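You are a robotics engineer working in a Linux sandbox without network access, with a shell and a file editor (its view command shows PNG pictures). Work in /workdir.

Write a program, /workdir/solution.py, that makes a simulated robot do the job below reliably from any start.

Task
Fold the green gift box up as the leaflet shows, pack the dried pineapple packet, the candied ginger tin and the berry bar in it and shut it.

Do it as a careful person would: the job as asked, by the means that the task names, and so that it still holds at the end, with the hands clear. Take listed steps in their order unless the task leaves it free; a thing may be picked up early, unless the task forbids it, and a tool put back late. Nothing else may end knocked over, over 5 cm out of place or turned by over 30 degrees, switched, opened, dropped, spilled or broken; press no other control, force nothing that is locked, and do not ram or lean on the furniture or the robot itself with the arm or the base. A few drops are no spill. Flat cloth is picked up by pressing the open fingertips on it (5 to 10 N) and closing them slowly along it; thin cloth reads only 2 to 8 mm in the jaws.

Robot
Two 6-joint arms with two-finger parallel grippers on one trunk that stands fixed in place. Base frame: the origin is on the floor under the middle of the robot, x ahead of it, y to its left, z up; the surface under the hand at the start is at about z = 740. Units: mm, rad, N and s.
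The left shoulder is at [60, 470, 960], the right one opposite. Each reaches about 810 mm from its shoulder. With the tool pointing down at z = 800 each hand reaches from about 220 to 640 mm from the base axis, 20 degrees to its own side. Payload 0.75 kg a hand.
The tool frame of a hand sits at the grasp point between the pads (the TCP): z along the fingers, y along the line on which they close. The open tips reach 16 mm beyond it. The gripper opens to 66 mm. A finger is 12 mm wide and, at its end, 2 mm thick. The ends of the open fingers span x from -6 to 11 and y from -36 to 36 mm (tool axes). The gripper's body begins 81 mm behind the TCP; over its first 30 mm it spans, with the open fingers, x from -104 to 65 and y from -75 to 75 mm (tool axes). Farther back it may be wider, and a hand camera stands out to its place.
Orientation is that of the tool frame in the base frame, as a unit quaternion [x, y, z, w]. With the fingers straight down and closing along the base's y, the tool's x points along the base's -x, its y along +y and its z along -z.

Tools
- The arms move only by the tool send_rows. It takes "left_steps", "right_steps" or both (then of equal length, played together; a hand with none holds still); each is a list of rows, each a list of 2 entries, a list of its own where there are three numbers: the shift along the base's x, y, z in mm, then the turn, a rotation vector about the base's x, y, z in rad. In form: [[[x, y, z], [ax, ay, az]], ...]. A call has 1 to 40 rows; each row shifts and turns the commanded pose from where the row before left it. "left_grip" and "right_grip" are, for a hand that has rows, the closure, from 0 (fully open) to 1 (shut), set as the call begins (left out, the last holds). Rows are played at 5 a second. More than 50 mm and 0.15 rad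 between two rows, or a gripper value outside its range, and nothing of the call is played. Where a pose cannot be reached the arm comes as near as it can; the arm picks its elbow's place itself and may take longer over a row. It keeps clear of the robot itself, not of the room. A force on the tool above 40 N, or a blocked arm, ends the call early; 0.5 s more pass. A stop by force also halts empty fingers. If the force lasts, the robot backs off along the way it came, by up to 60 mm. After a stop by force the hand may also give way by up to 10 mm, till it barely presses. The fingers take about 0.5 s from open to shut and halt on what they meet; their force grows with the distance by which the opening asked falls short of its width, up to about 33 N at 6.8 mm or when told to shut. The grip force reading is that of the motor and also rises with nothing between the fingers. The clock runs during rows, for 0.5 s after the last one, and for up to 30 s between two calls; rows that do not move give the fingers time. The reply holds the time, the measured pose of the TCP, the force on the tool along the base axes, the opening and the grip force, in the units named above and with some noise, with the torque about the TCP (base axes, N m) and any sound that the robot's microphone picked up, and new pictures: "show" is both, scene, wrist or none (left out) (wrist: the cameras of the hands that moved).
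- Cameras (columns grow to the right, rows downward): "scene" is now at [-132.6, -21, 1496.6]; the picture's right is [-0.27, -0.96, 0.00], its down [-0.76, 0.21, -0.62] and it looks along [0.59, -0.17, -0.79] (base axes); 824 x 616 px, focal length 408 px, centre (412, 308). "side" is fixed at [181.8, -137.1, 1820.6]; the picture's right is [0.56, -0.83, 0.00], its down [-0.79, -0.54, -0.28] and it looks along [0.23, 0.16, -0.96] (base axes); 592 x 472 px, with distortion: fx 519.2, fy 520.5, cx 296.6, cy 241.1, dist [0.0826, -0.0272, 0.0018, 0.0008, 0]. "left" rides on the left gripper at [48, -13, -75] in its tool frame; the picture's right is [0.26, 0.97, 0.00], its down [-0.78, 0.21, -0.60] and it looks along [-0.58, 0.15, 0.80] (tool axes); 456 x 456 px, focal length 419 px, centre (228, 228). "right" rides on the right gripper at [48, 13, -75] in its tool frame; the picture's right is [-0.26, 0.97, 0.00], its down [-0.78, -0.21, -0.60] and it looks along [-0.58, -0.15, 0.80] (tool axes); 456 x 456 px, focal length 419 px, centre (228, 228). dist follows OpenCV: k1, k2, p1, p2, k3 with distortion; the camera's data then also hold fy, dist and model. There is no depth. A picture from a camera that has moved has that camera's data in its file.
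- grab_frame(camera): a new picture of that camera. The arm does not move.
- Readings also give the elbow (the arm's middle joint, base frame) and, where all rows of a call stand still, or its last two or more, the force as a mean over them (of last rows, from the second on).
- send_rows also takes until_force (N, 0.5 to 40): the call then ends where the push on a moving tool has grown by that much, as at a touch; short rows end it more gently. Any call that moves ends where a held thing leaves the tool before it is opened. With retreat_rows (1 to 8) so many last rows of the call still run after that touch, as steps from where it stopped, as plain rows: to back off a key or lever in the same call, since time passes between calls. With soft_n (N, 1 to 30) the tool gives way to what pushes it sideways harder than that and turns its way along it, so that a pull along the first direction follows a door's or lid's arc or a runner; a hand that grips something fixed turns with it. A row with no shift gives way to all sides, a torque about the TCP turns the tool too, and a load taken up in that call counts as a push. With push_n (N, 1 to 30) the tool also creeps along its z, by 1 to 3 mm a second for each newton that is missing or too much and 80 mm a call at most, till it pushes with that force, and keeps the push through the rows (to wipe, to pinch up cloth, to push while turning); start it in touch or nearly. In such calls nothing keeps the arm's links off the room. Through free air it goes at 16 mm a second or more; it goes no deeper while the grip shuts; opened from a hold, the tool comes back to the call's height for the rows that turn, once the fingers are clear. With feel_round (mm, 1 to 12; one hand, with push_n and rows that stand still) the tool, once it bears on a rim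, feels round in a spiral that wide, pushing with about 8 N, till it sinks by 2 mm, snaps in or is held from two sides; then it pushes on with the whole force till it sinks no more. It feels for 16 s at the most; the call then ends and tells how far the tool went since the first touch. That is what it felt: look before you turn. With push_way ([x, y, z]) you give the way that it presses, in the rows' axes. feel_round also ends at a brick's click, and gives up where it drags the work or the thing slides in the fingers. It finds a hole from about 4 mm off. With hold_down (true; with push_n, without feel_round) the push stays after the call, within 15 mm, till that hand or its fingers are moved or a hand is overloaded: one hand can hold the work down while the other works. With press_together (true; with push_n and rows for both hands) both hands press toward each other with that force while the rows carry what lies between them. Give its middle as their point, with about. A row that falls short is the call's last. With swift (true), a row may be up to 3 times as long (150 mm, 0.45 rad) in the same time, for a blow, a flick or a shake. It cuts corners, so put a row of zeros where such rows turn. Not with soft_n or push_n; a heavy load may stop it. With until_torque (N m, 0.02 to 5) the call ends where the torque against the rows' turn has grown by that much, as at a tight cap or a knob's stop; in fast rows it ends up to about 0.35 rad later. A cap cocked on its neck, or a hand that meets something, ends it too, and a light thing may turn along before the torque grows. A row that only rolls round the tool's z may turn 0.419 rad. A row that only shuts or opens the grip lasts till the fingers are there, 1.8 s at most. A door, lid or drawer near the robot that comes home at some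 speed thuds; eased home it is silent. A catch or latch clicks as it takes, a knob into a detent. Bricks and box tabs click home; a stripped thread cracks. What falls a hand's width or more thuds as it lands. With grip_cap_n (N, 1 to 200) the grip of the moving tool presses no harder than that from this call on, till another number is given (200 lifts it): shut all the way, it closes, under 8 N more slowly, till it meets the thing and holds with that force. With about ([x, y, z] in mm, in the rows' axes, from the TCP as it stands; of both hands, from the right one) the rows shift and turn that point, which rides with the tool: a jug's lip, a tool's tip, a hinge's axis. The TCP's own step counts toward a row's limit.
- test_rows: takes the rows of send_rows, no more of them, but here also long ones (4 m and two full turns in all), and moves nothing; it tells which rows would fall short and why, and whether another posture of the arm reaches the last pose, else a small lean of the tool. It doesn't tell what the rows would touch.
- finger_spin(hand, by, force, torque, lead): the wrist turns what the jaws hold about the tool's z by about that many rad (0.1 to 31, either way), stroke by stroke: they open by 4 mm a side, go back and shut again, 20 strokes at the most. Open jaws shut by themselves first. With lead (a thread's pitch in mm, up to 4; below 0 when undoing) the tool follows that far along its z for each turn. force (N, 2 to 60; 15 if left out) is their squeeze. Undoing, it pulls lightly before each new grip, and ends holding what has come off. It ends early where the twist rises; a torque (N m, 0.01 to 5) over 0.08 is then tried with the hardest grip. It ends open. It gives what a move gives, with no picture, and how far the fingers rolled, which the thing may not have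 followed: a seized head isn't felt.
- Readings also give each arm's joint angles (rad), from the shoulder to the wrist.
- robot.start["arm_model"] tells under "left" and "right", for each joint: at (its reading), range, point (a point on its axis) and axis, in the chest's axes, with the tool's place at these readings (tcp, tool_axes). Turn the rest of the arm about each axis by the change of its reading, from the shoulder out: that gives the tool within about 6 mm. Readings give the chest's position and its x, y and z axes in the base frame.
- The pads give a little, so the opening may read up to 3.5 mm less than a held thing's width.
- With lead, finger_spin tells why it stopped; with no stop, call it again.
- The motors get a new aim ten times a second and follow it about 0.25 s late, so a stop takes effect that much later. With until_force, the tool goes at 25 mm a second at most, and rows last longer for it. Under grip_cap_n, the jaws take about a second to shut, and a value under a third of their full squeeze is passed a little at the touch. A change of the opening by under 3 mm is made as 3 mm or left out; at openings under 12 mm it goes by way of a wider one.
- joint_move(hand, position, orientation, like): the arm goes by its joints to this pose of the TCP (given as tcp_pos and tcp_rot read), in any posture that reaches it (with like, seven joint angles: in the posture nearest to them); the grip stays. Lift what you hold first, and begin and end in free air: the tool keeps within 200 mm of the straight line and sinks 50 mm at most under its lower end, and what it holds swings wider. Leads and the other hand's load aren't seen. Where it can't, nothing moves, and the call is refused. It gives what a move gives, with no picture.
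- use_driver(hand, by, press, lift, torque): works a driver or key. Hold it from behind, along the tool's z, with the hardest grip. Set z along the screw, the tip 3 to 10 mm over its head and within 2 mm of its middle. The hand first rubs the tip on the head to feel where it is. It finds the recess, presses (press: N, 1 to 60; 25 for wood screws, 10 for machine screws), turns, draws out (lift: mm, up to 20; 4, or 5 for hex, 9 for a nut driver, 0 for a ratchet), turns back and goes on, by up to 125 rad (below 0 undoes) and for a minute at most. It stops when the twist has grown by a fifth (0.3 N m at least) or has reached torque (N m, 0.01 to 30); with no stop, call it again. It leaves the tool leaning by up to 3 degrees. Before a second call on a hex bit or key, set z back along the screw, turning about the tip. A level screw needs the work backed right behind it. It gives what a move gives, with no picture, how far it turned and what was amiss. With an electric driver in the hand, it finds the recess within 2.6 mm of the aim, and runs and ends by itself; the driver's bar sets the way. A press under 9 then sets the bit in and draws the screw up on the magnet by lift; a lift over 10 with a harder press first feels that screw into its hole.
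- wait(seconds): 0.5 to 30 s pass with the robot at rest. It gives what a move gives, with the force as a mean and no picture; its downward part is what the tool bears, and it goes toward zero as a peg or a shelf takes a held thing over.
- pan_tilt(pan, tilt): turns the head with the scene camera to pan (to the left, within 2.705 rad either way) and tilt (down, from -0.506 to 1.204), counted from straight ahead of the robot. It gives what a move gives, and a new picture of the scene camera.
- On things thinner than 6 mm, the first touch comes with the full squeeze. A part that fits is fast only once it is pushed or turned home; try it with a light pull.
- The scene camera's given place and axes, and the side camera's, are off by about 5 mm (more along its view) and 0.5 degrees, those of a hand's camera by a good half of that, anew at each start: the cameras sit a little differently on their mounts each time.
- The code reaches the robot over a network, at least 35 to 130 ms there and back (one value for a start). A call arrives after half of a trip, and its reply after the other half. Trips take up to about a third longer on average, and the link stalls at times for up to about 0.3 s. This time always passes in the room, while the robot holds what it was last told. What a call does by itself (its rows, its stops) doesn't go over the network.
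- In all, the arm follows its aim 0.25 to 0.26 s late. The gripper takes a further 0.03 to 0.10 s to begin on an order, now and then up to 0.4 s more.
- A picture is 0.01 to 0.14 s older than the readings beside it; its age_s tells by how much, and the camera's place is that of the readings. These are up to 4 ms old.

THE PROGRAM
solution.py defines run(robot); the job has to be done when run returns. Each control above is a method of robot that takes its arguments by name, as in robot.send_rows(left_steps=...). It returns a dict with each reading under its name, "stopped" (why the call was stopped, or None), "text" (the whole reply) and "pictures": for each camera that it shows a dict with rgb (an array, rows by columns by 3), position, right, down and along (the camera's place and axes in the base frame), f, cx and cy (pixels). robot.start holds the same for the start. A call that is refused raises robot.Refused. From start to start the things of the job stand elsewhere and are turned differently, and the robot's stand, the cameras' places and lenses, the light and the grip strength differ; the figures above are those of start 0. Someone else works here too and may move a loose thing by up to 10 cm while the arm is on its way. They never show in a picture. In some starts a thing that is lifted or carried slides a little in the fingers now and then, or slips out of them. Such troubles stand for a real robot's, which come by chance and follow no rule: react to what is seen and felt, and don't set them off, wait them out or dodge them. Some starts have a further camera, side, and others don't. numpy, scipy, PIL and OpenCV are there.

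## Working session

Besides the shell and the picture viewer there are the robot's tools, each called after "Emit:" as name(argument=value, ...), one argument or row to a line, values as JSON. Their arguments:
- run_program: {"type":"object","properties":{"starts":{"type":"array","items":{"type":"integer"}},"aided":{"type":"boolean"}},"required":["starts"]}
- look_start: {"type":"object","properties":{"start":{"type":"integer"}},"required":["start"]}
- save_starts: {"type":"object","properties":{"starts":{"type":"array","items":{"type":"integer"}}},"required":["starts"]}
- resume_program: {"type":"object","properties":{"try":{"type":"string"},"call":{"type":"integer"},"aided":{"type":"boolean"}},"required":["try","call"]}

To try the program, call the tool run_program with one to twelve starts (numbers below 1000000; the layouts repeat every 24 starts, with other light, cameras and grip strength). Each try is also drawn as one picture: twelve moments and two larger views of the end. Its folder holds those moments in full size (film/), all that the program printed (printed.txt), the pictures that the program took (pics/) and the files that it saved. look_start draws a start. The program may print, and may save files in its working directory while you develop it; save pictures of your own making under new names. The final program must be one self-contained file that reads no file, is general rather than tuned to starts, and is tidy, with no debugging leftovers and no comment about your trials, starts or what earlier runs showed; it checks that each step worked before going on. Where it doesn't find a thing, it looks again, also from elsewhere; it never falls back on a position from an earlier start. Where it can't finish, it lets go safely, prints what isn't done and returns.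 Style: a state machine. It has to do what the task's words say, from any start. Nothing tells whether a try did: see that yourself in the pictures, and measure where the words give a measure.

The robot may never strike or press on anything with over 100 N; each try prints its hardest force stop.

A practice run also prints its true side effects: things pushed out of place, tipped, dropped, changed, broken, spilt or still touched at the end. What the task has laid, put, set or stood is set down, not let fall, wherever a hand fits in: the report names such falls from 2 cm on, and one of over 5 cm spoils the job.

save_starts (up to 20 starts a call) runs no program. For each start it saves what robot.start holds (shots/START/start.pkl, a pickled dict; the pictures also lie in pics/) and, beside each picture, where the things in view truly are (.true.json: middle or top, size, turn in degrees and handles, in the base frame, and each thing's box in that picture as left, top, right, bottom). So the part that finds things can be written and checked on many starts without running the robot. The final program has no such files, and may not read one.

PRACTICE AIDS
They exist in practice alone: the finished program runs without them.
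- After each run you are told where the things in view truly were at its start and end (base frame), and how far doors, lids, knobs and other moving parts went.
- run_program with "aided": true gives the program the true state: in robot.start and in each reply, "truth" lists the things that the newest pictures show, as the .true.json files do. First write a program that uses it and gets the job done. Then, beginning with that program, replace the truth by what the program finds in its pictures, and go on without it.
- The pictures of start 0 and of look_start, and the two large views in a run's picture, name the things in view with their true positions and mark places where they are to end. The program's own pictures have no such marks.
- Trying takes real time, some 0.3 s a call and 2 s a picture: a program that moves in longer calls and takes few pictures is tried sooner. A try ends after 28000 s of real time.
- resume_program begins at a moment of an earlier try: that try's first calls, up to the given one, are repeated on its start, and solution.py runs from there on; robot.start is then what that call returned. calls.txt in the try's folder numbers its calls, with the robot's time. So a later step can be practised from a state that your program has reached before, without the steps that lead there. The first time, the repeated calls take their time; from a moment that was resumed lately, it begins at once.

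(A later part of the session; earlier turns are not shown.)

```bash
cd /workdir; ls; wc -l src/*; cat mk.sh last.sh; cat src/00_dev.py src/10_geom.py src/20_arm.py
```

```text
__pycache__
an1.py
an10.py
an11.py
an2.py
an3.py
an4.py
an5.py
an6.py
an7.py
an8.py
an9.py
dev
last.sh
lay.py
mk.sh
mont.py
mp.py
off.py
pics
runs
shots
solution.py
src
start0
t1.py
v
    7 src/00_dev.py
   63 src/10_geom.py
  313 src/20_arm.py
  240 src/30_flat.py
   86 src/35_box.py
   69 src/40_plan.py
   96 src/90_exp.py
  115 src/95_work.py
  989 total
#!/bin/bash
cd /workdir; cat src/[0-4]*.py src/90_exp.py src/95_work.py - > solution.py; python3 -m py_compile solution.py
#!/bin/bash
cd /workdir; D=${2:-$(ls -d runs/* | tail -1)}; echo $D; cut -c1-260 $D/out.txt
rm -f v/a.png; ls $D/s[0-9]*.png >/dev/null 2>&1 && python3 mp.py v/a.png 4 ${1:-0.8} 0 $D/s[0-9]*.png
import pickle, sys, time, json
import numpy as np
np.set_printoptions(precision=2,suppress=True,linewidth=200)
_OUT=[None]
def trace(*a):
    if _OUT[0] is None: print(*a)
    else: print(*[round(float(x),2) if isinstance(x,(float,np.floating)) else x for x in a],file=_OUT[0],flush=True)
import numpy as np
import cv2
from scipy.ndimage import map_coordinates
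from scipy.optimize import least_squares
from scipy.spatial import ConvexHull, cKDTree
from scipy.spatial.transform import Rotation

DEG = np.pi / 180
TABLE = 740.0
HANDS = ("left", "right")
OTHER = {"left": "right", "right": "left"}
UP = np.array([0.0, 0.0, 1.0])
DOWN = np.diag([-1.0, 1.0, -1.0])


class Failed(Exception):
    """A step of the job that cannot be completed."""


# ---------------------------------------------------------------- geometry

def vec(*values):
    return np.array(values, float)


def unit(v):
    v = np.asarray(v, float)
    return v / np.linalg.norm(v)


def rot(v):
    return cv2.Rodrigues(np.asarray(v, float))[0]


def rotvec(R):
    return Rotation.from_matrix(R).as_rotvec()


def rx(a):
    c, s = np.cos(a), np.sin(a)
    return np.array([[1, 0, 0], [0, c, -s], [0, s, c]])


def ry(a):
    c, s = np.cos(a), np.sin(a)
    return np.array([[c, 0, s], [0, 1, 0], [-s, 0, c]])


def rz(a):
    c, s = np.cos(a), np.sin(a)
    return np.array([[c, -s, 0], [s, c, 0], [0, 0, 1]])


def wrap(a):
    return (a + np.pi) % (2 * np.pi) - np.pi


def tool_frame(along, closing):
    """Tool axes with the fingers along one direction and the jaws closing near another."""
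    z = unit(along)
    y = unit(np.asarray(closing, float) - z * np.dot(closing, z))
    return np.column_stack([np.cross(y, z), y, z])


# ---------------------------------------------------------------- the arms

SHOULDER = {"left": vec(60, 470, 960), "right": vec(60, -470, 960)}
JOINT_LOW = vec(-3.05, -1.81, 0.035, -3.05, -1.83, -3.05)
JOINT_HIGH = vec(3.05, 1.221, 3.10, 3.05, 2.199, 3.05)
UPPER_ARM, FOREARM, HAND_LENGTH = vec(59.55, 0, 300), 300.0, 199.7
JOINT_STIFFNESS = vec(65, 300, 200, 17, 100, 10) * 1000  # N mm / rad
TIP = vec(2.8, 0, 16.2)  # middle of the finger ends in the tool frame
OPEN = 66.0


def forward(hand, q, joints=False):
    """Nominal tool pose; with joints, also a point on each joint axis and the axes."""
    R0 = rz(q[0])
    R1 = R0 @ ry(q[1])
    R2 = R1 @ ry(q[2])
    R3 = R2 @ rz(q[3])
    R = R3 @ ry(q[4]) @ rz(q[5])
    shoulder = SHOULDER[hand]
    elbow = shoulder + R1 @ UPPER_ARM
    wrist = elbow + FOREARM * R2[:, 2]
    p = wrist + HAND_LENGTH * R[:, 2]
    if not joints:
        return p, R
    return (p, R, np.array([shoulder, shoulder, elbow, elbow, wrist, wrist]),
            np.array([[0, 0, 1], R0[:, 1], R0[:, 1], R2[:, 2], R3[:, 1], R[:, 2]]))


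def inverse(hand, p, R):
    """Nominal joint angles with the elbow up, or None beyond the arm's reach."""
    w = p - HAND_LENGTH * R[:, 2] - SHOULDER[hand]
    upper, crank = np.linalg.norm(UPPER_ARM), np.arctan2(UPPER_ARM[0], UPPER_ARM[2])
    c = (w @ w - upper ** 2 - FOREARM ** 2) / (2 * upper * FOREARM)
    if abs(c) > 1:
        return None
    bend = np.arccos(c)
    q0 = np.arctan2(w[1], w[0])
    q1 = np.arctan2(np.hypot(w[0], w[1]), w[2]) - np.arctan2(FOREARM * np.sin(bend), upper + FOREARM * c) - crank
    M = (rz(q0) @ ry(q1 + bend + crank)).T @ R
    return vec(q0, q1, bend + crank, np.arctan2(M[1, 2], M[0, 2]),
               np.arccos(np.clip(M[2, 2], -1, 1)), np.arctan2(M[2, 1], -M[2, 0]))


def jacobian(hand, q):
    p, _, points, axes = forward(hand, q, True)
    return np.cross(axes, p - points).T


def finger_corners(gap, side):
    """Corners of one wedge-shaped finger in the tool frame."""
    corners = [(x, y, 16.3) for x in (-2.2, 7.9) for y in (0.1, 1.75)]
    corners += [(x, y, -40) for x in (-20.7, 19.1) for y in (5.2, 26.8)]
    return (np.array(corners) + (0, gap / 2, 0)) * (1, side, 1)


def block_surface(low, high, step=10.0):
    """Points all over the faces of a block."""
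    axes = [np.linspace(a, b, 2 + int((b - a) / step)) for a, b in zip(low, high)]
    grid = np.stack(np.meshgrid(*axes), -1).reshape(-1, 3)
    return grid[((grid == low) | (grid == high)).any(1)]


# The hand as blocks in the tool frame: rail, motor, long bracket, camera. A finger is a wedge.
HAND_BLOCKS = np.array([[(-35, -75, -111), (25, 75, -81)], [(-28, -32, -215), (28, 32, -111)],
                        [(-104, -23, -128), (-35, 23, -81)], [(25, -30, -111), (65, 30, -78)]], float)
HAND_SURFACE = np.vstack([block_surface(*block) for block in HAND_BLOCKS])
FINGER_SURFACE = np.vstack([finger_corners(0, 1)[:4] * (1 - t) + finger_corners(0, 1)[4:] * t
                            for t in np.linspace(0, 1.7, 18)])
FINGER_FACES = np.unique(ConvexHull(FINGER_SURFACE).equations.round(3), axis=0)
FOREARM_RADIUS = 33.0


def at_tip(tip, R):
    """The tool pose that has the finger ends at this point."""
    return tip - R @ TIP, R


def picture_pose(picture):
    axes = np.column_stack([picture["right"], picture["down"], picture["along"]])
    return np.array(picture["position"], float), Rotation.from_matrix(axes).as_matrix()


class Arm:
    """One arm: its calibration, its latest reading and the slack of its joints."""

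    # joint zeros (rad), base shift (mm), base tilt (rad), camera shift (mm), camera turn (rad)
    ERROR_SIZE = np.r_[vec(2, 1, 1, 4, 1.5, 2) * DEG, 9, 9, 1.5, 0.4 * DEG, 0.4 * DEG, 3, 3, 3, [0.8 * DEG] * 3]

    def __init__(self, name, start):
        self.name = name
        self.side = 1 if name == "left" else -1
        self.error = np.zeros(17)
        self.read(start)
        p, R = forward(name, self.q)
        c, C = picture_pose(start["pictures"][name])
        self.camera_at, self.camera_axes = R.T @ (c - p), R.T @ C
        self.command = self.q.copy()   # joint angles of the commanded pose
        self.goal = self.q.copy()      # where that command is meant to bring the joints
        self.load = np.zeros(3)        # the force with which the fingertips are meant to push there
        self.strained = self.q.copy()  # the goal plus the give of the joints under that force
        self.way = np.ones(6)          # the way each joint last turned
        self.trim = np.zeros(6)

    def read(self, reply):
        p = np.array(reply[self.name + "_tcp_pos"], float)
        q = inverse(self.name, p, Rotation.from_quat(reply[self.name + "_tcp_rot"]).as_matrix())
        if q is None:
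            flip = np.where([1, 0, 0, 1, 0, 1], -self.side, 1)
            q = np.array(reply[self.name + "_joint angles"])[[0, 1, 3, 4, 5, 6]] * flip
        self.q = q
        self.gap = reply[self.name + "_finger_gap"]
        self.force = np.array(reply[self.name + "_ft_force"], float)

    def pose(self, q=None, error=None):
        """True pose of the tool at the given joint readings."""
        e = self.error if error is None else error
        p, R = forward(self.name, (self.q if q is None else q) + e[:6])
        tilt = rot((e[9], e[10], 0))
        return SHOULDER[self.name] + tilt @ (p - SHOULDER[self.name]) + e[6:9], tilt @ R

    def tip(self, q=None):
        p, R = self.pose(q)
        return p + R @ TIP

    def camera_in_tool(self, error=None):
        e = self.error if error is None else error
        return self.camera_at + e[11:14], self.camera_axes @ rot(e[14:17])

    def camera(self, picture, error=None):
        """True pose of the hand camera when it took the picture."""
        c, C = picture_pose(picture)
        R = C @ self.camera_axes.T
        q = inverse(self.name, c - R @ self.camera_at, R)
        p, R = self.pose(q, error)
        at, axes = self.camera_in_tool(error)
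        return p + R @ at, R @ axes

    def solve(self, p, R, margin=0.045):
        """Joint readings at which the tool truly has this pose, or None."""
        e = self.error
        tilt = rot((e[9], e[10], 0))
        q = inverse(self.name, SHOULDER[self.name] + tilt.T @ (p - e[6:9] - SHOULDER[self.name]), tilt.T @ R)
        if q is None:
            return None
        q = q - e[:6]
        upper = JOINT_HIGH - margin * vec(1, 0.2, 1, 1, 1, 1)
        if np.any(q < JOINT_LOW + margin) or np.any(q > upper) or q[2] < 0.33 or q[4] < 0.2:
            return None
        return q

    def forearm(self, q):
        _, _, points, _ = forward(self.name, q, True)
        return points[2] + self.error[6:9], points[4] + self.error[6:9]

    def surface(self):
        """Points on the hand and forearm at the goal."""
        p, R = self.pose(self.goal)
        finger = FINGER_SURFACE + (0, self.gap / 2, 0)
        elbow, wrist = self.forearm(self.goal)
        across = tool_frame(wrist - elbow, (0.1, 0.1, 1))
        ring = FOREARM_RADIUS * np.array([across @ rz(a)[:, 0] for a in np.arange(12) * np.pi / 6])
        return np.vstack([np.vstack([HAND_SURFACE, finger, finger * (1, -1, 1)]) @ R.T + p]
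                         + [elbow + (wrist - elbow) * t + ring for t in np.linspace(0, 1.1, 18)])

    def clearance(self, q, gap, points):
        """How far the hand with the forearm, and how far the fingers, stay from the points."""
        p, R = self.pose(q)
        local = (points - p) @ R
        body = np.maximum(np.maximum(HAND_BLOCKS[:, None, 0] - local, local - HAND_BLOCKS[:, None, 1]), 0)
        elbow, wrist = self.forearm(q)
        along = np.clip((points - elbow) @ (wrist - elbow) / FOREARM ** 2, 0, 1)
        forearm = np.linalg.norm(points - elbow - np.outer(along, wrist - elbow), axis=1).min() - FOREARM_RADIUS
        local[:, 1] = abs(local[:, 1]) - gap / 2
        return (min(np.sqrt((body ** 2).sum(2).min()), forearm),
                (local @ FINGER_FACES[:, :3].T + FINGER_FACES[:, 3]).max(1).min())

    def headroom(self, q):
        """How far the hand's body stays from the table and from the robot's own platform."""
        p, R = self.pose(q)
        body = HAND_SURFACE @ R.T + p
        nominal = np.vstack([body, p + R @ TIP]) - self.error[6:9]
        return min(body[:, 2].min() - TABLE, np.maximum(nominal[:, 0] - 165, nominal[:, 2] - 842).min())

    def pushing(self, q, force):
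        """Joint goal with which the fingertips, held at q, push with this force."""
        _, R, points, axes = forward(self.name, q, True)
        return q + np.cross(axes, points[4] + R @ (TIP + (0, 0, HAND_LENGTH)) - points) @ force / JOINT_STIFFNESS

    def slack(self, q):
        """Middle and half width of the band of commands that leave the joints at q."""
        _, R, points, axes = forward(self.name, q, True)
        masses = ((0.8, 0.3 * points[1] + 0.7 * points[2]), (0.73, 0.4 * points[2] + 0.6 * points[4]),
                  (0.77, points[4] + 108 * R[:, 2] - 17 * R[:, 0]))
        shoulder, elbow = (abs(sum(m * np.cross(at - points[j], (0, 0, -0.00981)) @ axes[j]
                                   for m, at in masses[j - 1:])) for j in (1, 2))
        return (vec(0, -0.145 * shoulder, -0.14 * elbow, 0, 0, 0) * DEG,
                vec(0.08, 0.103 * shoulder, 0.11 * elbow, 0.14, 0.16, 0.12) * DEG)

    def aim(self, q, load=(0, 0, 0)):
        """The command that takes the joints from the last goal on to q, pushing with the load."""
        self.load = np.array(load, float)
        strained = self.pushing(q, self.load)
        moving = abs(strained - self.strained) > 0.02 * DEG
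        self.way = np.where(moving, np.sign(strained - self.strained), self.way)
        self.goal, self.strained = q, np.where(moving, strained, self.strained)
        middle, half = self.slack(q)
        return strained + middle + self.trim + self.way * half

    def rebase(self):
        """Count the coming rows from where the arm is, whatever it was last told."""
        self.strained = self.q.copy()
        self.command = self.aim(self.q.copy())


class Mover:
    """Moves both arms along true poses and keeps their readings."""

    def __init__(self, robot):
        self.robot = robot
        self.arms = {name: Arm(name, robot.start) for name in HANDS}
        self.reply = robot.start
        self.heard = []

    def note(self, reply):
        self.reply = reply
        for arm in self.arms.values():
            arm.read(reply)
        return reply

    def synchronise(self, name):
        """Give the arm an absolute command, so that relative rows start from a known one."""
        arm = self.arms[name]
        p, R = forward(name, arm.q)
        self.note(self.robot.joint_move(hand=name, position=p.tolist(),
                                        orientation=Rotation.from_matrix(R).as_quat().tolist()))
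        arm.rebase()
        arm.command = inverse(name, p, R)

    def line(self, name, poses, step=25.0, turn=0.1):
        """Joint goals along straight lines through the poses."""
        arm = self.arms[name]
        p0, R0 = arm.pose(arm.goal)
        goals = []
        for p, R in poses:
            w = rotvec(R @ R0.T)
            n = int(np.ceil(max(np.linalg.norm(p - p0) / step, np.linalg.norm(w) / turn, 1e-6)))
            goals += [arm.solve(p0 + (p - p0) * t, rot(w * t) @ R0) for t in np.arange(1, n + 1) / n]
            p0, R0 = p, R
        if any(q is None for q in goals) or abs(np.diff([arm.goal] + goals, axis=0)).max() > 1:
            raise Failed(f"the {name} arm cannot follow a way to {np.round(poses[-1][0])}")
        return goals

    def swing(self, name, q):
        """Joint goals straight to q in joint space."""
        q0 = self.arms[name].goal
        n = int(np.ceil(max(abs((q - q0) / vec(0.05, 0.05, 0.06, 0.12, 0.1, 0.13))))) + 1
        return [q0 + (q - q0) * t for t in np.arange(1, n + 1) / n]

    def play(self, goals, gaps=None, rest=1, loads=None, **options):
        """Run lists of joint goals, one per hand, side by side; loads lists the push at each goal."""
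        count = max(len(g) for g in goals.values())
        commands = {}
        for name, own in goals.items():
            arm = self.arms[name]
            pushes = (loads or {}).get(name, [arm.load] * len(own))
            commands[name] = [arm.command] + [arm.aim(q, push) for q, push in zip(own, pushes)]
            commands[name] += [commands[name][-1]] * (count - len(own))
        self.send(commands, gaps, rest, **options)

    def send(self, commands, gaps=None, rest=1, pace=48.0, **options):
        """Turn lists of joint commands into rows no longer than pace, and send them."""
        rows = {name: [] for name in commands}
        poses = {name: [forward(name, q) for q in own] for name, own in commands.items()}
        for k in range(1, len(next(iter(poses.values())))):
            moves = {name: (own[k][0] - own[k - 1][0], rotvec(own[k][1] @ own[k - 1][1].T))
                     for name, own in poses.items()}
            n = 1 + int(max(max(np.linalg.norm(d) / pace, np.linalg.norm(w) / 0.145) for d, w in moves.values()))
            for name, (d, w) in moves.items():
                rows[name] += [[(d / n).tolist(), (w / n).tolist()]] * n
        for name in rows:
            rows[name] += [[[0, 0, 0], [0, 0, 0]]] * rest
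            self.arms[name].command = commands[name][-1]
        for first in range(0, len(next(iter(rows.values()))), 40):
            call = {name + "_steps": own[first:first + 40] for name, own in rows.items()}
            for name, gap in (gaps or {}).items():
                call[name + "_grip"] = float(np.clip(1 - gap / OPEN, 0, 1))
            reply = self.note(self.robot.send_rows(**call, **options))
            if reply["stopped"] or "out of reach" in reply["text"]:
                raise Failed(f"a move fell short: {reply['stopped'] or 'out of reach'}")

    def go(self, name, *poses, gap=None, step=25.0, turn=0.1, **options):
        self.play({name: self.line(name, poses, step, turn)}, None if gap is None else {name: gap}, **options)

    def grip(self, name, gap, rest=4, **options):
        self.send({name: [self.arms[name].command]}, {name: gap}, rest, **options)

    def settle(self, name, tolerance=0.7, tries=5):
        """In free air, trim the command until the fingertips truly are at the goal."""
        arm = self.arms[name]
        for _ in range(tries):
            if np.linalg.norm(arm.tip() - arm.tip(arm.goal)) < tolerance:
                break
            miss = arm.goal - arm.q
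            miss[abs(miss) * np.maximum(np.linalg.norm(jacobian(name, arm.q), axis=0), 60) < 0.25] = 0
            way = np.where(miss == 0, arm.way, np.sign(miss))
            arm.trim += miss * np.where(way == arm.way, 1, 0.5)
            arm.way = way
            self.send({name: [arm.command, arm.aim(arm.goal)]})

    def picture(self, camera):
        return self.robot.grab_frame(camera=camera)["pictures"][camera]
```

```bash
cd /workdir; cat src/35_box.py src/40_plan.py src/90_exp.py
```

```text
# ---------------------------------------------------------------- the box as hinged panels

def mirrored(half):
    return np.vstack([half, (np.array(half) * (-1, 1))[::-1]])


def make_panels():
    """For each panel: its parent, a point on its crease, the way from the crease to its free edge, its outline."""
    front = [(0.1, -90.2), (5.9, -92), (9.3, -95.4), (11.2, -101), (83.5, -101), (83.5, -50.6)]
    tuck = [(73.3, 200.7), (73.2, 224.3), (71.4, 231.8), (66.9, 238.4), (60.6, 242.9), (52.9, 245)]
    ear = np.array([(83, 52), (125.1, 52), (130.2, 57.4), (130.2, 83.5), (105.4, 98), (83, 99.6)])
    wing = [(76.5, 101.6), (90.6, 107.1), (100.6, 115.8), (111.2, 130.4), (119.2, 145.2), (119.2, 181.2), (76.5, 196.2)]
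    panels = {"floor": (None, (0, 0), (0, 1), mirrored([(85.2, -50.6), (85.2, 50.6)])),
              "front": ("floor", (0, -50.6), (0, -1), mirrored(front)),
              "back": ("floor", (0, 50.6), (0, 1), mirrored([(83.5, 50.6), (83.5, 101.4)])),
              "lid": ("back", (0, 101.4), (0, 1), mirrored([(77, 101.4), (77, 200.7)])),
              "tuck": ("lid", (0, 200.7), (0, 1), mirrored(tuck))}
    for side, s in (("left", -1), ("right", 1)):
        for name, parent, x, outline in (
                ("front ear", "front", 83, ear * (1, -1)), ("back ear", "back", 83, ear), ("wing", "lid", 76.5, wing),
                ("outer", "floor", 85.2, [(85.2, -52), (135.8, -52), (135.8, 52), (85.2, 52)]),
                ("top", side + " outer", 135.8, [(135.8, -49), (140.9, -48.7), (140.9, 48.7), (135.8, 49)]),
                ("inner", side + " top", 140.9, [(140.9, -48.7), (189, -45.8), (189, 45.8), (140.9, 48.7)])):
            panels[f"{side} {name}"] = (parent, (s * x, 0), (s, 0), np.array(outline) * (s, 1))
    return panels


PANELS = make_panels()
CREASES = [name for name in PANELS if name != "floor"]


def spread_over(outline, step=7.0):
    """Points all over a flat outline."""
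    grid = np.mgrid[-200:200:step, -110:250:step].reshape(2, -1).T
    inside = [point for point in grid if cv2.pointPolygonTest(np.float32(outline), tuple(point), False) > 0]
    return np.vstack(inside + [along_polygon(outline, step / 2)[0]])


PANEL_POINTS = {name: spread_over(panel[3]) for name, panel in PANELS.items()}


class Box:
    """The box's place (x, y, yaw) on the table and the angles of its creases."""

    def __init__(self, place, angles=None):
        self.place = np.array(place, float)
        self.angles = {name: 0.0 for name in PANELS} | (angles or {})

    def bent(self, changes):
        return Box(self.place, self.angles | changes)

    def frame(self, panel="floor"):
        """Turn and shift that take a panel's points from the flat blank to where they are now."""
        parent, crease, outward, _ = PANELS[panel]
        if parent is None:
            return rz(self.place[2]), np.r_[self.place[:2], TABLE + CARD / 2]
        R, p = self.frame(parent)
        fold, pivot = rot(vec(outward[1], -outward[0], 0) * self.angles[panel]), vec(*crease, 0)
        return R @ fold, p + R @ (pivot - fold @ pivot)

    def point(self, x, y, z=0.0, panel="floor"):
        """Base-frame place of a point of a panel; z counts from the middle of the card toward its inner face."""
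        R, p = self.frame(panel)
        return p + R @ vec(x, y, z)

    def way(self, x, y, z=0.0, panel="floor"):
        return self.frame(panel)[0] @ vec(x, y, z)

    def local(self, point):
        R, p = self.frame()
        return (point - p) @ R

    def outline(self, panel):
        R, p = self.frame(panel)
        return p + PANELS[panel][3] @ R[:, :2].T

    def surface(self, panels=PANELS):
        frames = {name: self.frame(name) for name in panels}
        return np.vstack([p + PANEL_POINTS[name] @ R[:, :2].T for name, (R, p) in frames.items()])

    def tool(self, azimuth, elevation, roll=0):
        """Tool axes for a hand that leans toward an azimuth of the box; all in degrees.

        At roll 0 the jaws close level and the side of the hand with the long bracket is uppermost."""
        return rz(self.place[2] + azimuth * DEG) @ ry((270 - elevation) * DEG) @ rz(np.pi + roll * DEG)


# ---------------------------------------------------------------- ways through free air

JOINT_STEP = vec(0.05, 0.05, 0.06, 0.12, 0.1, 0.13)


class Planner(Mover):
    """Takes a hand from place to place without touching the box, the things or the other arm."""

    def __init__(self, robot):
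        super().__init__(robot)
        self.box = None
        self.others = np.zeros((0, 3))

    def obstacles(self, name):
        card = [] if self.box is None else [self.box.surface()]
        return np.vstack([self.arms[OTHER[name]].surface(), self.others] + card)

    def room(self, name, q, gap, points):
        arm = self.arms[name]
        return min(*arm.clearance(q, gap, points), arm.headroom(q), arm.tip(q)[2] - TABLE)

    def parked(self, name):
        return self.arms[name].solve(vec(270, 400 * self.arms[name].side, 1030), DOWN)

    def detours(self, name, q):
        """Joint angles near q, with the hand raised or drawn back."""
        arm = self.arms[name]
        p, R = arm.pose(q)
        home = unit((SHOULDER[name] - p) * (1, 1, 0))
        shifts = [way * length for way in (UP, -R[:, 2], unit(UP + home)) for length in (35, 80, 140, 210)]
        return [q] + [near for near in (arm.solve(p + shift, R) for shift in shifts) if near is not None]

    def travel(self, name, target, gap=None, **options):
        """Swing to the joint angles by the shortest of some ways that keep clear of everything."""
        arm, points = self.arms[name], self.obstacles(name)
        widest = max(arm.gap, gap or 0)
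        ends = [(arm.tip(q), self.room(name, q, widest, points)) for q in (arm.goal, target)]
        known = {}

        def free(a, b):
            key = a.tobytes(), b.tobytes()
            if key not in known:
                count = 1 + int(2.5 * max(abs(b - a) / JOINT_STEP))
                steps = (a + (b - a) * t for t in np.random.default_rng(0).permutation(np.linspace(0, 1, count + 1)))
                known[key] = all(self.room(name, q, widest, points) > min(
                    [20] + [room - 2 + 0.1 * np.linalg.norm(arm.tip(q) - tip) for tip, room in ends]) for q in steps)
            return known[key]

        ways = [[arm.goal, a] + middle + [b, target] for a in self.detours(name, arm.goal)
                for b in self.detours(name, target) for middle in ([], [self.parked(name)])]
        for way in sorted(ways, key=lambda way: np.linalg.norm(np.diff(way, axis=0) / JOINT_STEP, axis=1).sum()):
            if all(free(way[k], way[k + 1]) for k in [0, -2] + list(range(1, len(way) - 2))):
                goals = [a + (b - a) * t for a, b in zip(way, way[1:])
                         for t in np.linspace(0, 1, 1 + int(np.ceil(max(abs(b - a) / JOINT_STEP))))[1:]]
                return self.play({name: goals + [target]}, None if gap is None else {name: gap}, **options)
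        raise Failed(f"the {name} hand finds no free way to {np.round(arm.tip(target))}")

    def reach(self, name, tip, R, gap=None, **options):
        q = self.arms[name].solve(*at_tip(tip, R))
        if q is None:
            raise Failed(f"the {name} hand does not reach {np.round(tip)}")
        self.travel(name, q, gap, **options)

    def trace_tips(self, name, tips, R=None, **options):
        """Move the finger ends along straight lines, the hand turned as given or as it is."""
        R = self.arms[name].pose(self.arms[name].goal)[1] if R is None else R
        self.go(name, *[at_tip(tip, R) for tip in tips], **options)


# ---- experiment helpers
TRUE={'front wall':'front','back wall':'back','lid':'lid','tuck flap':'tuck'}
SHORT={'front':'F','back':'B','lid':'Lid','tuck':'Tk'}
for s_ in HANDS:
    for a_,b_,c_ in (('front ear','front ear','FE'),('back ear','back ear','BE'),('outer wall','outer','O'),('wall top','top','T'),('inner wall','inner','I'),('lid wing','wing','W')):
        TRUE[s_+' '+a_]=s_+' '+b_;SHORT[s_+' '+b_]=s_[0]+c_
def truth_text(r):
    out=[]
    for t in r.get('truth',[]):
        n=t['name']
        if n=='green gift box': out.append('~%d,%d,%d/%d/%d'%(*t['centre'],t['yaw'],t['tilt']))
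        elif n.startswith('green') and 'now' in t and abs(t['now'])>1.5: out.append('%s=%.0f'%(SHORT[TRUE[n[15:]]],t['now']))
    return ' '.join(sorted(out))
class Spy:
    def __init__(s,robot): s.robot=robot; s.start=robot.start; s.Refused=robot.Refused; s.n=0; s.last=robot.start; s.keys=set(robot.start)|{'left_mean force','right_mean force'}; s.true={}
    def __getattr__(s,name):
        f=getattr(s.robot,name)
        def call(**k):
            r=f(**k); s.last=r; s.n+=1
            for t in r.get('truth',[]): s.true[t['name']]=t
            for line in r['text'].split('\n'):
                if line.split(':')[0] not in s.keys and 'joints allow' not in line and name!='grab_frame': trace('   TEXT',s.n,line[:200])
            return r
        return call
class Lab(Planner):
    def __init__(s,robot):
        _OUT[0]=open('out.txt','w'); super().__init__(Spy(robot)); s.k=0; s.log=[]; s.shots=[]; s.gauge=None; s.watch=True
    def play(s,goals,gaps=None,*a,**k):
        if s.watch and s.box is not None:
            for h,g in goals.items():
                o=s.arms[OTHER[h]];A=s.arms[h];gap=(gaps or {}).get(h,A.gap)
                w={'hands':min(min(A.clearance(q,gap,o.surface())) for q in g),'fixed':min(A.headroom(q) for q in g),'box':min(A.clearance(q,gap,s.box.surface())[0] for q in g[::2])}
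                w={n:round(x) for n,x in w.items() if x<12}
                if w: trace('   NEAR',s.robot.n+1,h,w)
        super().play(goals,gaps,*a,**k)
    def note(s,r):
        super().note(r)
        s.log.append({h:(a.command.copy(),a.q.copy(),a.force.copy(),np.array(r[h+'_torque']),a.load.copy(),a.goal.copy()) for h,a in s.arms.items()});return r
    def park(s,name):
        a=s.arms[name]; p,R=a.pose()
        if p[2]<930: s.go(name,(vec(p[0],p[1],930)-30*R[:,2]*vec(1,1,0),R))
        s.play({name:s.swing(name,a.solve(vec(270,400*a.side,1030),DOWN))})
    def head(s,x,y):
        s.note(s.robot.pan_tilt(pan=float(np.arctan2(y,x+150)),tilt=float(np.arctan2(750,np.hypot(x+140,y)))))
        return s.reply['pictures']['scene']
    def calib(s,name,place):
        a=s.arms[name];rng=np.random.default_rng(3);pics=[];at,axes=a.camera_in_tool()
        for yaw,lean in ((-1.1,0.0),(-.6,.6),(0,0.1),(.5,.6),(1.1,0.1),(.7,.4),(0,.7),(-.6,.2)):
            for _ in range(300):
                R=rot(np.r_[rng.normal(0,.15,2)+vec(-lean*a.side,0),0])@rz(yaw+rng.normal(0,.1))@DOWN
                tg=np.r_[to_table(rng.uniform(-1,1,2)*(90,50),place),TABLE]
                p=tg-(R@axes)[:,2]*rng.uniform(240,400)-R@at;q=a.solve(p,R,.1)
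                if q is not None and p[2]>860 and 240<p[0]<520 and (R@axes)[2,2]<-.6: break
            else: continue
            s.play({name:s.swing(name,q)},{name:OPEN},rest=2,show='wrist');pics.append(s.reply['pictures'][name])
        return calibrate(a,pics,place)
    def true_place(s):
        t=s.robot.true['green gift box'];return vec(t['centre'][0],t['centre'][1],t['yaw']*DEG)
    def setup(s):
        for h in HANDS: s.park(h); s.synchronise(h)
        place=find_blank(View(s.head(400,-100)));trace('place',place,truth_text(s.reply));s.gauge=place-s.true_place()
        for h in HANDS: s.calib(h,place); s.park(h)
        s.box=Box(place)
    def cheat(s):
        for c in ('scene','side'): s.robot.grab_frame(camera=c)
        s.box=Box(s.true_place()+s.gauge,{TRUE[n[15:]]:t['now']*DEG for n,t in s.robot.true.items() if n.startswith('green') and 'now' in t})
        trace('CHEAT',s.box.place[:2],round(s.box.place[2]/DEG),' '.join('%s=%.0f'%(SHORT[n],s.box.angles[n]/DEG) for n in CREASES if abs(s.box.angles[n])>1.5*DEG))
        return s.box
    def B(s,p): return np.round(s.box.local(p)+(0,0,CARD/2),1)
    def st(s,name,tag=''):
        a=s.arms[name];trace(tag,name[0],s.B(a.tip(a.goal)),'is',s.B(a.tip()),'F',np.round(rz(-s.box.place[2])@a.force),'n',s.robot.n,truth_text(s.reply))
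    def snap(s,tag,cams=('scene','side')):
        for c in cams:
            r=s.robot.grab_frame(camera=c);p=r['pictures'][c];im=p['rgb'][...,::-1]
            s.shots.append(dict(tag=tag,cam=c,pic=p,truth=r.get('truth'),true=dict(s.robot.true),q={h:a.q.copy() for h,a in s.arms.items()},gap={h:a.gap for h,a in s.arms.items()},place=s.box.place.copy(),gauge=s.gauge))
            if c in('scene','side'):
                u,v=np.int32(View(p).project(s.box.point(0,30,30)));im=cv2.copyMakeBorder(im,200,200,200,200,0)[v+200-114:v+200+114,u+200-114:u+200+114];im=cv2.resize(im,None,fx=2,fy=2,interpolation=cv2.INTER_CUBIC)
            im=cv2.convertScaleAbs(im,alpha=1.35);cv2.imwrite('s%02d_%s.png'%(s.k,tag),im);s.k+=1
    def keep(s,tag):
        pickle.dump(dict(arms={h:dict(a.__dict__) for h,a in s.arms.items()},place=s.box.place,angles=s.box.angles,n=s.robot.n,gauge=s.gauge,true=s.robot.true),open('state_%s.pkl'%tag,'wb'));trace('KEEP',tag,'call',s.robot.n)
    def load(s,run,tag):
        d=pickle.load(open('/workdir/runs/%s/state_%s.pkl'%(run,tag),'rb'));s.box=Box(d['place'],d.get('angles'));s.robot.n=d['n'];s.robot.true=d.get('true',{})
        s.gauge=d.get('gauge',d['place']-vec(368,4,-112*DEG))
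        for h in HANDS: s.arms[h].__dict__.update({'strained':d['arms'][h]['goal']}|d['arms'][h])
def run(robot):
    if 'left' not in robot.start.get('pictures',{}) or 'right' not in robot.start['pictures']:
        st=pickle.load(open('/workdir/shots/12/start.pkl','rb'));robot.start.update({k:v for k,v in st.items() if k not in robot.start or k=='pictures'})
    s=Work(robot)
    try: exp(s)
    except Exception:
        import traceback; e=sys.exc_info();trace('FAIL',repr(e[1])[:200],[(f.name,f.lineno) for f in traceback.extract_tb(e[2])][1:])
        try: s.snap('fail')
        except Exception: pass
    pickle.dump(dict(shots=s.shots,log=s.log,arms={h:dict(a.__dict__) for h,a in s.arms.items()}),open('shots.pkl','wb'))
```

```bash
cd /workdir; cat src/95_work.py; cat off.py
```

```text
L,R_='left','right'
ZERO=np.zeros(3)
class Work(Lab):
    def lowest(s,R,gap):
        f=FINGER_SURFACE[:4]+(0,gap/2,0)-TIP
        return -(np.vstack([f,f*(1,-1,1)])@R.T)[:,2].min()
    def stroke(s,name,steps,gap=None,counter=0,**k):
        """steps: (tip, R, load)"""
        a=s.arms[name];G=[a.solve(*at_tip(t,R)) for t,R,_ in steps]
        if any(q is None for q in G) or abs(np.diff([a.goal]+G,axis=0)).max()>1: raise Failed('out of reach %s'%[q is not None for q in G])
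        goals,loads={name:G},{name:[l for _,_,l in steps]}
        if counter:
            o=s.arms[OTHER[name]];goals[o.name]=[o.goal]*len(G);loads[o.name]=[o.load*UP-counter*l*(1,1,0) for _,_,l in steps]
        s.play(goals,None if gap is None else {name:gap},loads=loads,**k)
    def now(s,name):
        a=s.arms[name];return a.tip(a.goal),a.pose(a.goal)[1]
    def hold(s,name,point,R,force=12):
        tip=point+UP*(s.lowest(R,0)+CARD/2)
        s.reach(name,tip+UP*22,R,0)
        s.stroke(name,[(tip+UP*h,R,-UP*f*force) for h,f in ((12,0),(5,0),(2,0),(0,0),(0,.3),(0,.6),(0,1))])
    def release(s,name,up=22):
        tip,R=s.now(name);load=s.arms[name].load*(1,1,0)
        s.stroke(name,[(tip,R,load),(tip+UP*up/2,R,load),(tip+UP*up,R,ZERO)])
    def leaning(s,name,tip,el,roll=0):
        d=SHOULDER[name]-tip
        return Box((0,0,0)).tool(np.arctan2(d[1],d[0])/DEG,el,roll)
    def drag(s,place,points,force=15,step=4):
        b=s.box;turn=wrap(place[2]-b.place[2]);n=1+int(max(np.linalg.norm(Box(place).point(*p)-b.point(*p)) for p in points.values())/step)
        boxes=[Box(np.r_[b.place[:2]+(place[:2]-b.place[:2])*t,b.place[2]+turn*t]) for t in np.linspace(0,1,n+1)]
        G={}
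        for h,pt in points.items():
            for el in (88,75,60,50):
                R=s.leaning(h,b.point(*pt),el);up=UP*(s.lowest(R,0)+CARD/2)
                G[h]=[s.arms[h].solve(*at_tip(x.point(*pt)+up,R)) for x in boxes]
                if all(q is not None for q in G[h]): break
            s.hold(h,b.point(*pt),R,8)
        for h,pt in points.items(): s.arms[h].load=s.arms[h].load+0.3*force*unit(boxes[-1].point(*pt)-b.point(*pt))
        s.play(G,rest=2,push_n=force,push_way=[0,0,-1])
        for h in points: s.release(h,35);s.synchronise(h)
    def scoop(s,name,panel,x,y,R,P=7,N=3,lift=2.5,passes=(32,80),gap=20,counter=.5):
        a=s.arms[name];b=s.box.bent({n:0 for n in [panel]});out=PANELS[panel][2];inward=-b.way(*out,0,panel)
        side=R[:,1]*np.sign(R[:,1]@inward)*gap/2;edge=b.point(x,y,0,panel)
        foot=np.r_[(edge+side-3*inward)[:2],TABLE+s.lowest(R,gap)];r=(edge-b.point(*PANELS[panel][1],0,panel))@-inward
        soft=unit(np.cross(UP,foot-SHOULDER[name]));soft=soft*np.sign(soft@inward)
        def say(t): trace('  ',t,'finger',s.B(a.tip()-side),'F',np.round(rz(-b.place[2])@a.force),truth_text(s.reply))
        s.reach(name,foot+UP*22,R,gap)
        for upto in passes:
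            s.trace_tips(name,[foot+UP*12,foot+UP*4]);s.settle(name)
            s.stroke(name,[(foot+UP*2,R,ZERO),(foot,R,ZERO),(foot,R,-UP*N)],rest=1);say('down')
            s.stroke(name,[(foot,R,-N*UP+soft*P*t) for t in np.linspace(0,1,6)[1:]],counter=counter);say('load')
            s.stroke(name,[(foot,R,soft*P)],counter=counter,pace=1.5,rest=0);say('ease');steps=[]
            for t in np.r_[8:min(upto,40)+1:8]*DEG:
                along,normal=inward*np.cos(t)-UP*np.sin(t),inward*np.sin(t)+UP*np.cos(t)
                steps.append((foot+(r+3)*inward-r*along,R,(soft*P+along-inward)*np.interp(t/DEG,(24,40),(1,.6))+normal*lift))
            top,_,load=steps[-1]
            if upto>40:
                run=r*np.cos(40*DEG)-(top[2]-TABLE)/np.tan(upto*DEG)
                steps+=[(top+inward*run*t,R,load*(1-t)+inward*t) for t in np.linspace(0,1,6)[1:]]
            s.stroke(name,steps,counter=counter);say('lift');top=steps[-1][0]
            back=np.r_[(foot-inward*3)[:2],top[2]]
            s.stroke(name,[(top,R,ZERO),((top+back)/2,R,ZERO),(back,R,ZERO)],counter=counter);say('off')
    def sweep(s,name,panel,x,y,R,face,upto=155,d=12,dwell=6,behind=2.5,F=2,end=4):
        """x,y: a point on the flap's free edge; face: the flap angle at which it lies along the finger's side"""
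        b=s.box;t0=b.angles[panel]/DEG;out=PANELS[panel][2];bend=lambda t:b.bent({panel:t*DEG})
        def at(t,off=0):
            c,f=bend(t),bend(max(t,face))
            return c.point(x,y,0,panel)-d*f.way(*out,0,panel)-(behind+off)*f.way(0,0,1,panel)
        push=lambda t:bend(max(t,face-30)).way(0,0,1,panel)
        first=at(t0,5);first[2]=max(first[2],TABLE+8)
        s.reach(name,first,R,0);o=s.arms[OTHER[name]];trace('  holder clear',np.min([o.clearance(o.goal,0,(lambda p:p[p[:,2]>745])(bend(t).surface())) for t in range(40,upto,15)],0))
        s.stroke(name,[(at(t0),R,ZERO)]+[(at(t),R,np.interp(t,(upto-20,upto),(F,end))*push(t)) for t in np.linspace(t0,upto,int((upto-t0)/9)+2)]);s.st(name,'  swept')
        if dwell: s.note(s.robot.wait(seconds=dwell));s.st(name,'  dwelt')
        s.stroke(name,[(at(t,3),R,ZERO) for t in np.linspace(upto,upto*.5,7)[1:]]+[(at(upto*.5,14),R,ZERO)])
    def twist(s,name,panel,x,y,axis,upto=152,depth=12,down=3,dwell=6,lever=1,flip=None):
        b=s.box;a=s.arms[name];t0=b.angles[panel]/DEG;ts=np.linspace(t0,upto,int((upto-t0)/7)+2)
        up=b.bent({PANELS[panel][0]:90*DEG}) if 'ear' in panel else b
        pose=lambda t,f:s.pinch_pose(up.bent({panel:t*DEG}),panel,x,y,axis,depth,f)
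        for f in ([flip] if flip else (1,-1)):
            Q=[a.solve(*at_tip(*pose(t,f))) for t in ts]
            if all(q is not None for q in Q) and abs(np.diff(Q,axis=0)).max()<1: break
        else: raise Failed('no twist')
        s.pinch(name,panel,x,y,axis,depth,f)
        s.stroke(name,[(*pose(t,f),-down*UP) for t in np.r_[t0,ts]]);s.st(name,'  twisted')
        if dwell: s.note(s.robot.wait(seconds=dwell))
        s.stroke(name,[(*pose(t,f),-down*UP) for t in np.linspace(upto,upto*.62,8)[1:]]+[(*pose(upto*.62,f),ZERO)]);s.st(name,'  back')
        s.grip(name,20);tip,R=s.now(name);s.trace_tips(name,[tip-R[:,2]*(depth+22)])
    def pinch_pose(s,b,panel,x,y,axis,depth=14,flip=1):
        """tip and R for a pinch on a panel; axis: finger direction in the panel's plane"""
        R=tool_frame(b.way(*axis,0,panel),flip*b.way(0,0,1,panel))
        return b.point(x,y,0,panel)+R[:,2]*depth,R
    def best_flip(s,name,b,panel,x,y,axis,depth=14):
        a=s.arms[name];pts=s.obstacles(name);out=[]
        for f in (1,-1):
            q=a.solve(*at_tip(*s.pinch_pose(b,panel,x,y,axis,depth,f)))
            out.append(-99 if q is None else min(a.clearance(q,20,pts)[0],a.headroom(q),40)-3*abs(q[5]))
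        return (1,-1)[int(np.argmax(out))]
    def pinch(s,name,panel,x,y,axis,depth=14,flip=None,gap=24):
        b=s.box;flip=flip or s.best_flip(name,b,panel,x,y,axis,depth)
        tip,R=s.pinch_pose(b,panel,x,y,axis,depth,flip)
        s.reach(name,tip-R[:,2]*(depth+12),R,gap);s.trace_tips(name,[tip],step=8);s.settle(name);s.grip(name,0)
        trace('  pinch',panel,'flip',flip,'gap',s.arms[name].gap,truth_text(s.reply));return flip
    def tilted(s,b,t,**ang):
        """the box with its floor raised by t about the front crease"""
        c=b.bent({k:v*DEG for k,v in ang.items()});f0=c.frame;piv=b.point(0,-50.6);T=rot(b.way(1,0)*t*DEG)
        class X:
            def way(_,*a): return T@c.way(*a)
            def point(_,*a): return piv+T@(c.point(*a)-piv)
        return X()
    def unpinch(s,name,back=34,gap=20):
        s.grip(name,gap);tip,R=s.now(name);s.trace_tips(name,[tip-R[:,2]*back])
    def shift(s,name,place,x=35):
        b=s.box;f=s.pinch(name,'front',x,-101,(0,1),16);turn=wrap(place[2]-b.place[2])
        n=2+int(max(np.linalg.norm(place[:2]-b.place[:2])/8,abs(turn)/.06))
        s.stroke(name,[(*s.pinch_pose(Box(np.r_[b.place[:2]+(place[:2]-b.place[:2])*t,b.place[2]+turn*t],b.angles),'front',x,-101,(0,1),16,f),ZERO) for t in np.linspace(0,1,n)])
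        s.settle(name);s.unpinch(name)
# offline: nominal arms + box at the work pose
import pickle,sys
import os;src=''.join(open('/workdir/src/'+f).read() for f in sorted(os.listdir('/workdir/src')));exec(src)
class Fake:
    start=pickle.load(open('/workdir/shots/12/start.pkl','rb'))
def world(cx=385,cy=-80,yaw=-90,**ang):
    s=Planner(Fake);s.box=Box(vec(cx,cy,yaw*DEG),{k.replace('_',' '):v*DEG for k,v in ang.items()})
    for h in HANDS: s.arms[h].goal=s.parked(h)
    return s
def put(s,h,tip,R,gap=0):
    a=s.arms[h];q=a.solve(*at_tip(tip,R))
    if q is None: return 'X'
    a.goal=q;a.gap=gap;o=s.arms[OTHER[h]]
    return 'hands %d box %d/%d fixed %d'%(min(a.clearance(q,gap,o.surface())),*a.clearance(q,gap,s.box.surface()),a.headroom(q)),np.round(q,1)
import itertools
def rate(s,h,poses,boxes=None,other=True):
    """min clearance over key poses (tip,R,gap): other hand, box body, fixed; and the least elbow bend / wrist bend"""
    a=s.arms[h];o=s.arms[OTHER[h]].surface();out=[]
    for k,(tip,R,gap) in enumerate(poses):
        q=a.solve(*at_tip(tip,R))
        if q is None: return None
        b=(boxes[k] if boxes else s.box).surface()
        out.append((min(a.clearance(q,gap,o)),a.clearance(q,gap,b)[0],a.headroom(q),q[2]*57,q[4]*57))
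    return np.min(out,0)
def hold_at(s,h,x,y,az,el,roll,boxes=None):
    R=s.box.tool(az,el,roll);tip=s.box.point(x,y,2);a=s.arms[h];q=a.solve(*at_tip(tip,R))
    if q is None: return None
    a.goal=q;a.gap=0;far=[n for n in PANELS if n!='floor']
    c=np.min([a.clearance(q,0,(lambda p:p[p[:,2]>744])(np.vstack([b.surface(far),[[0,0,2000]]]))) for b in boxes or [s.box]],0)
    return np.r_[c,a.headroom(q),q[2]*57,q[4]*57]
```

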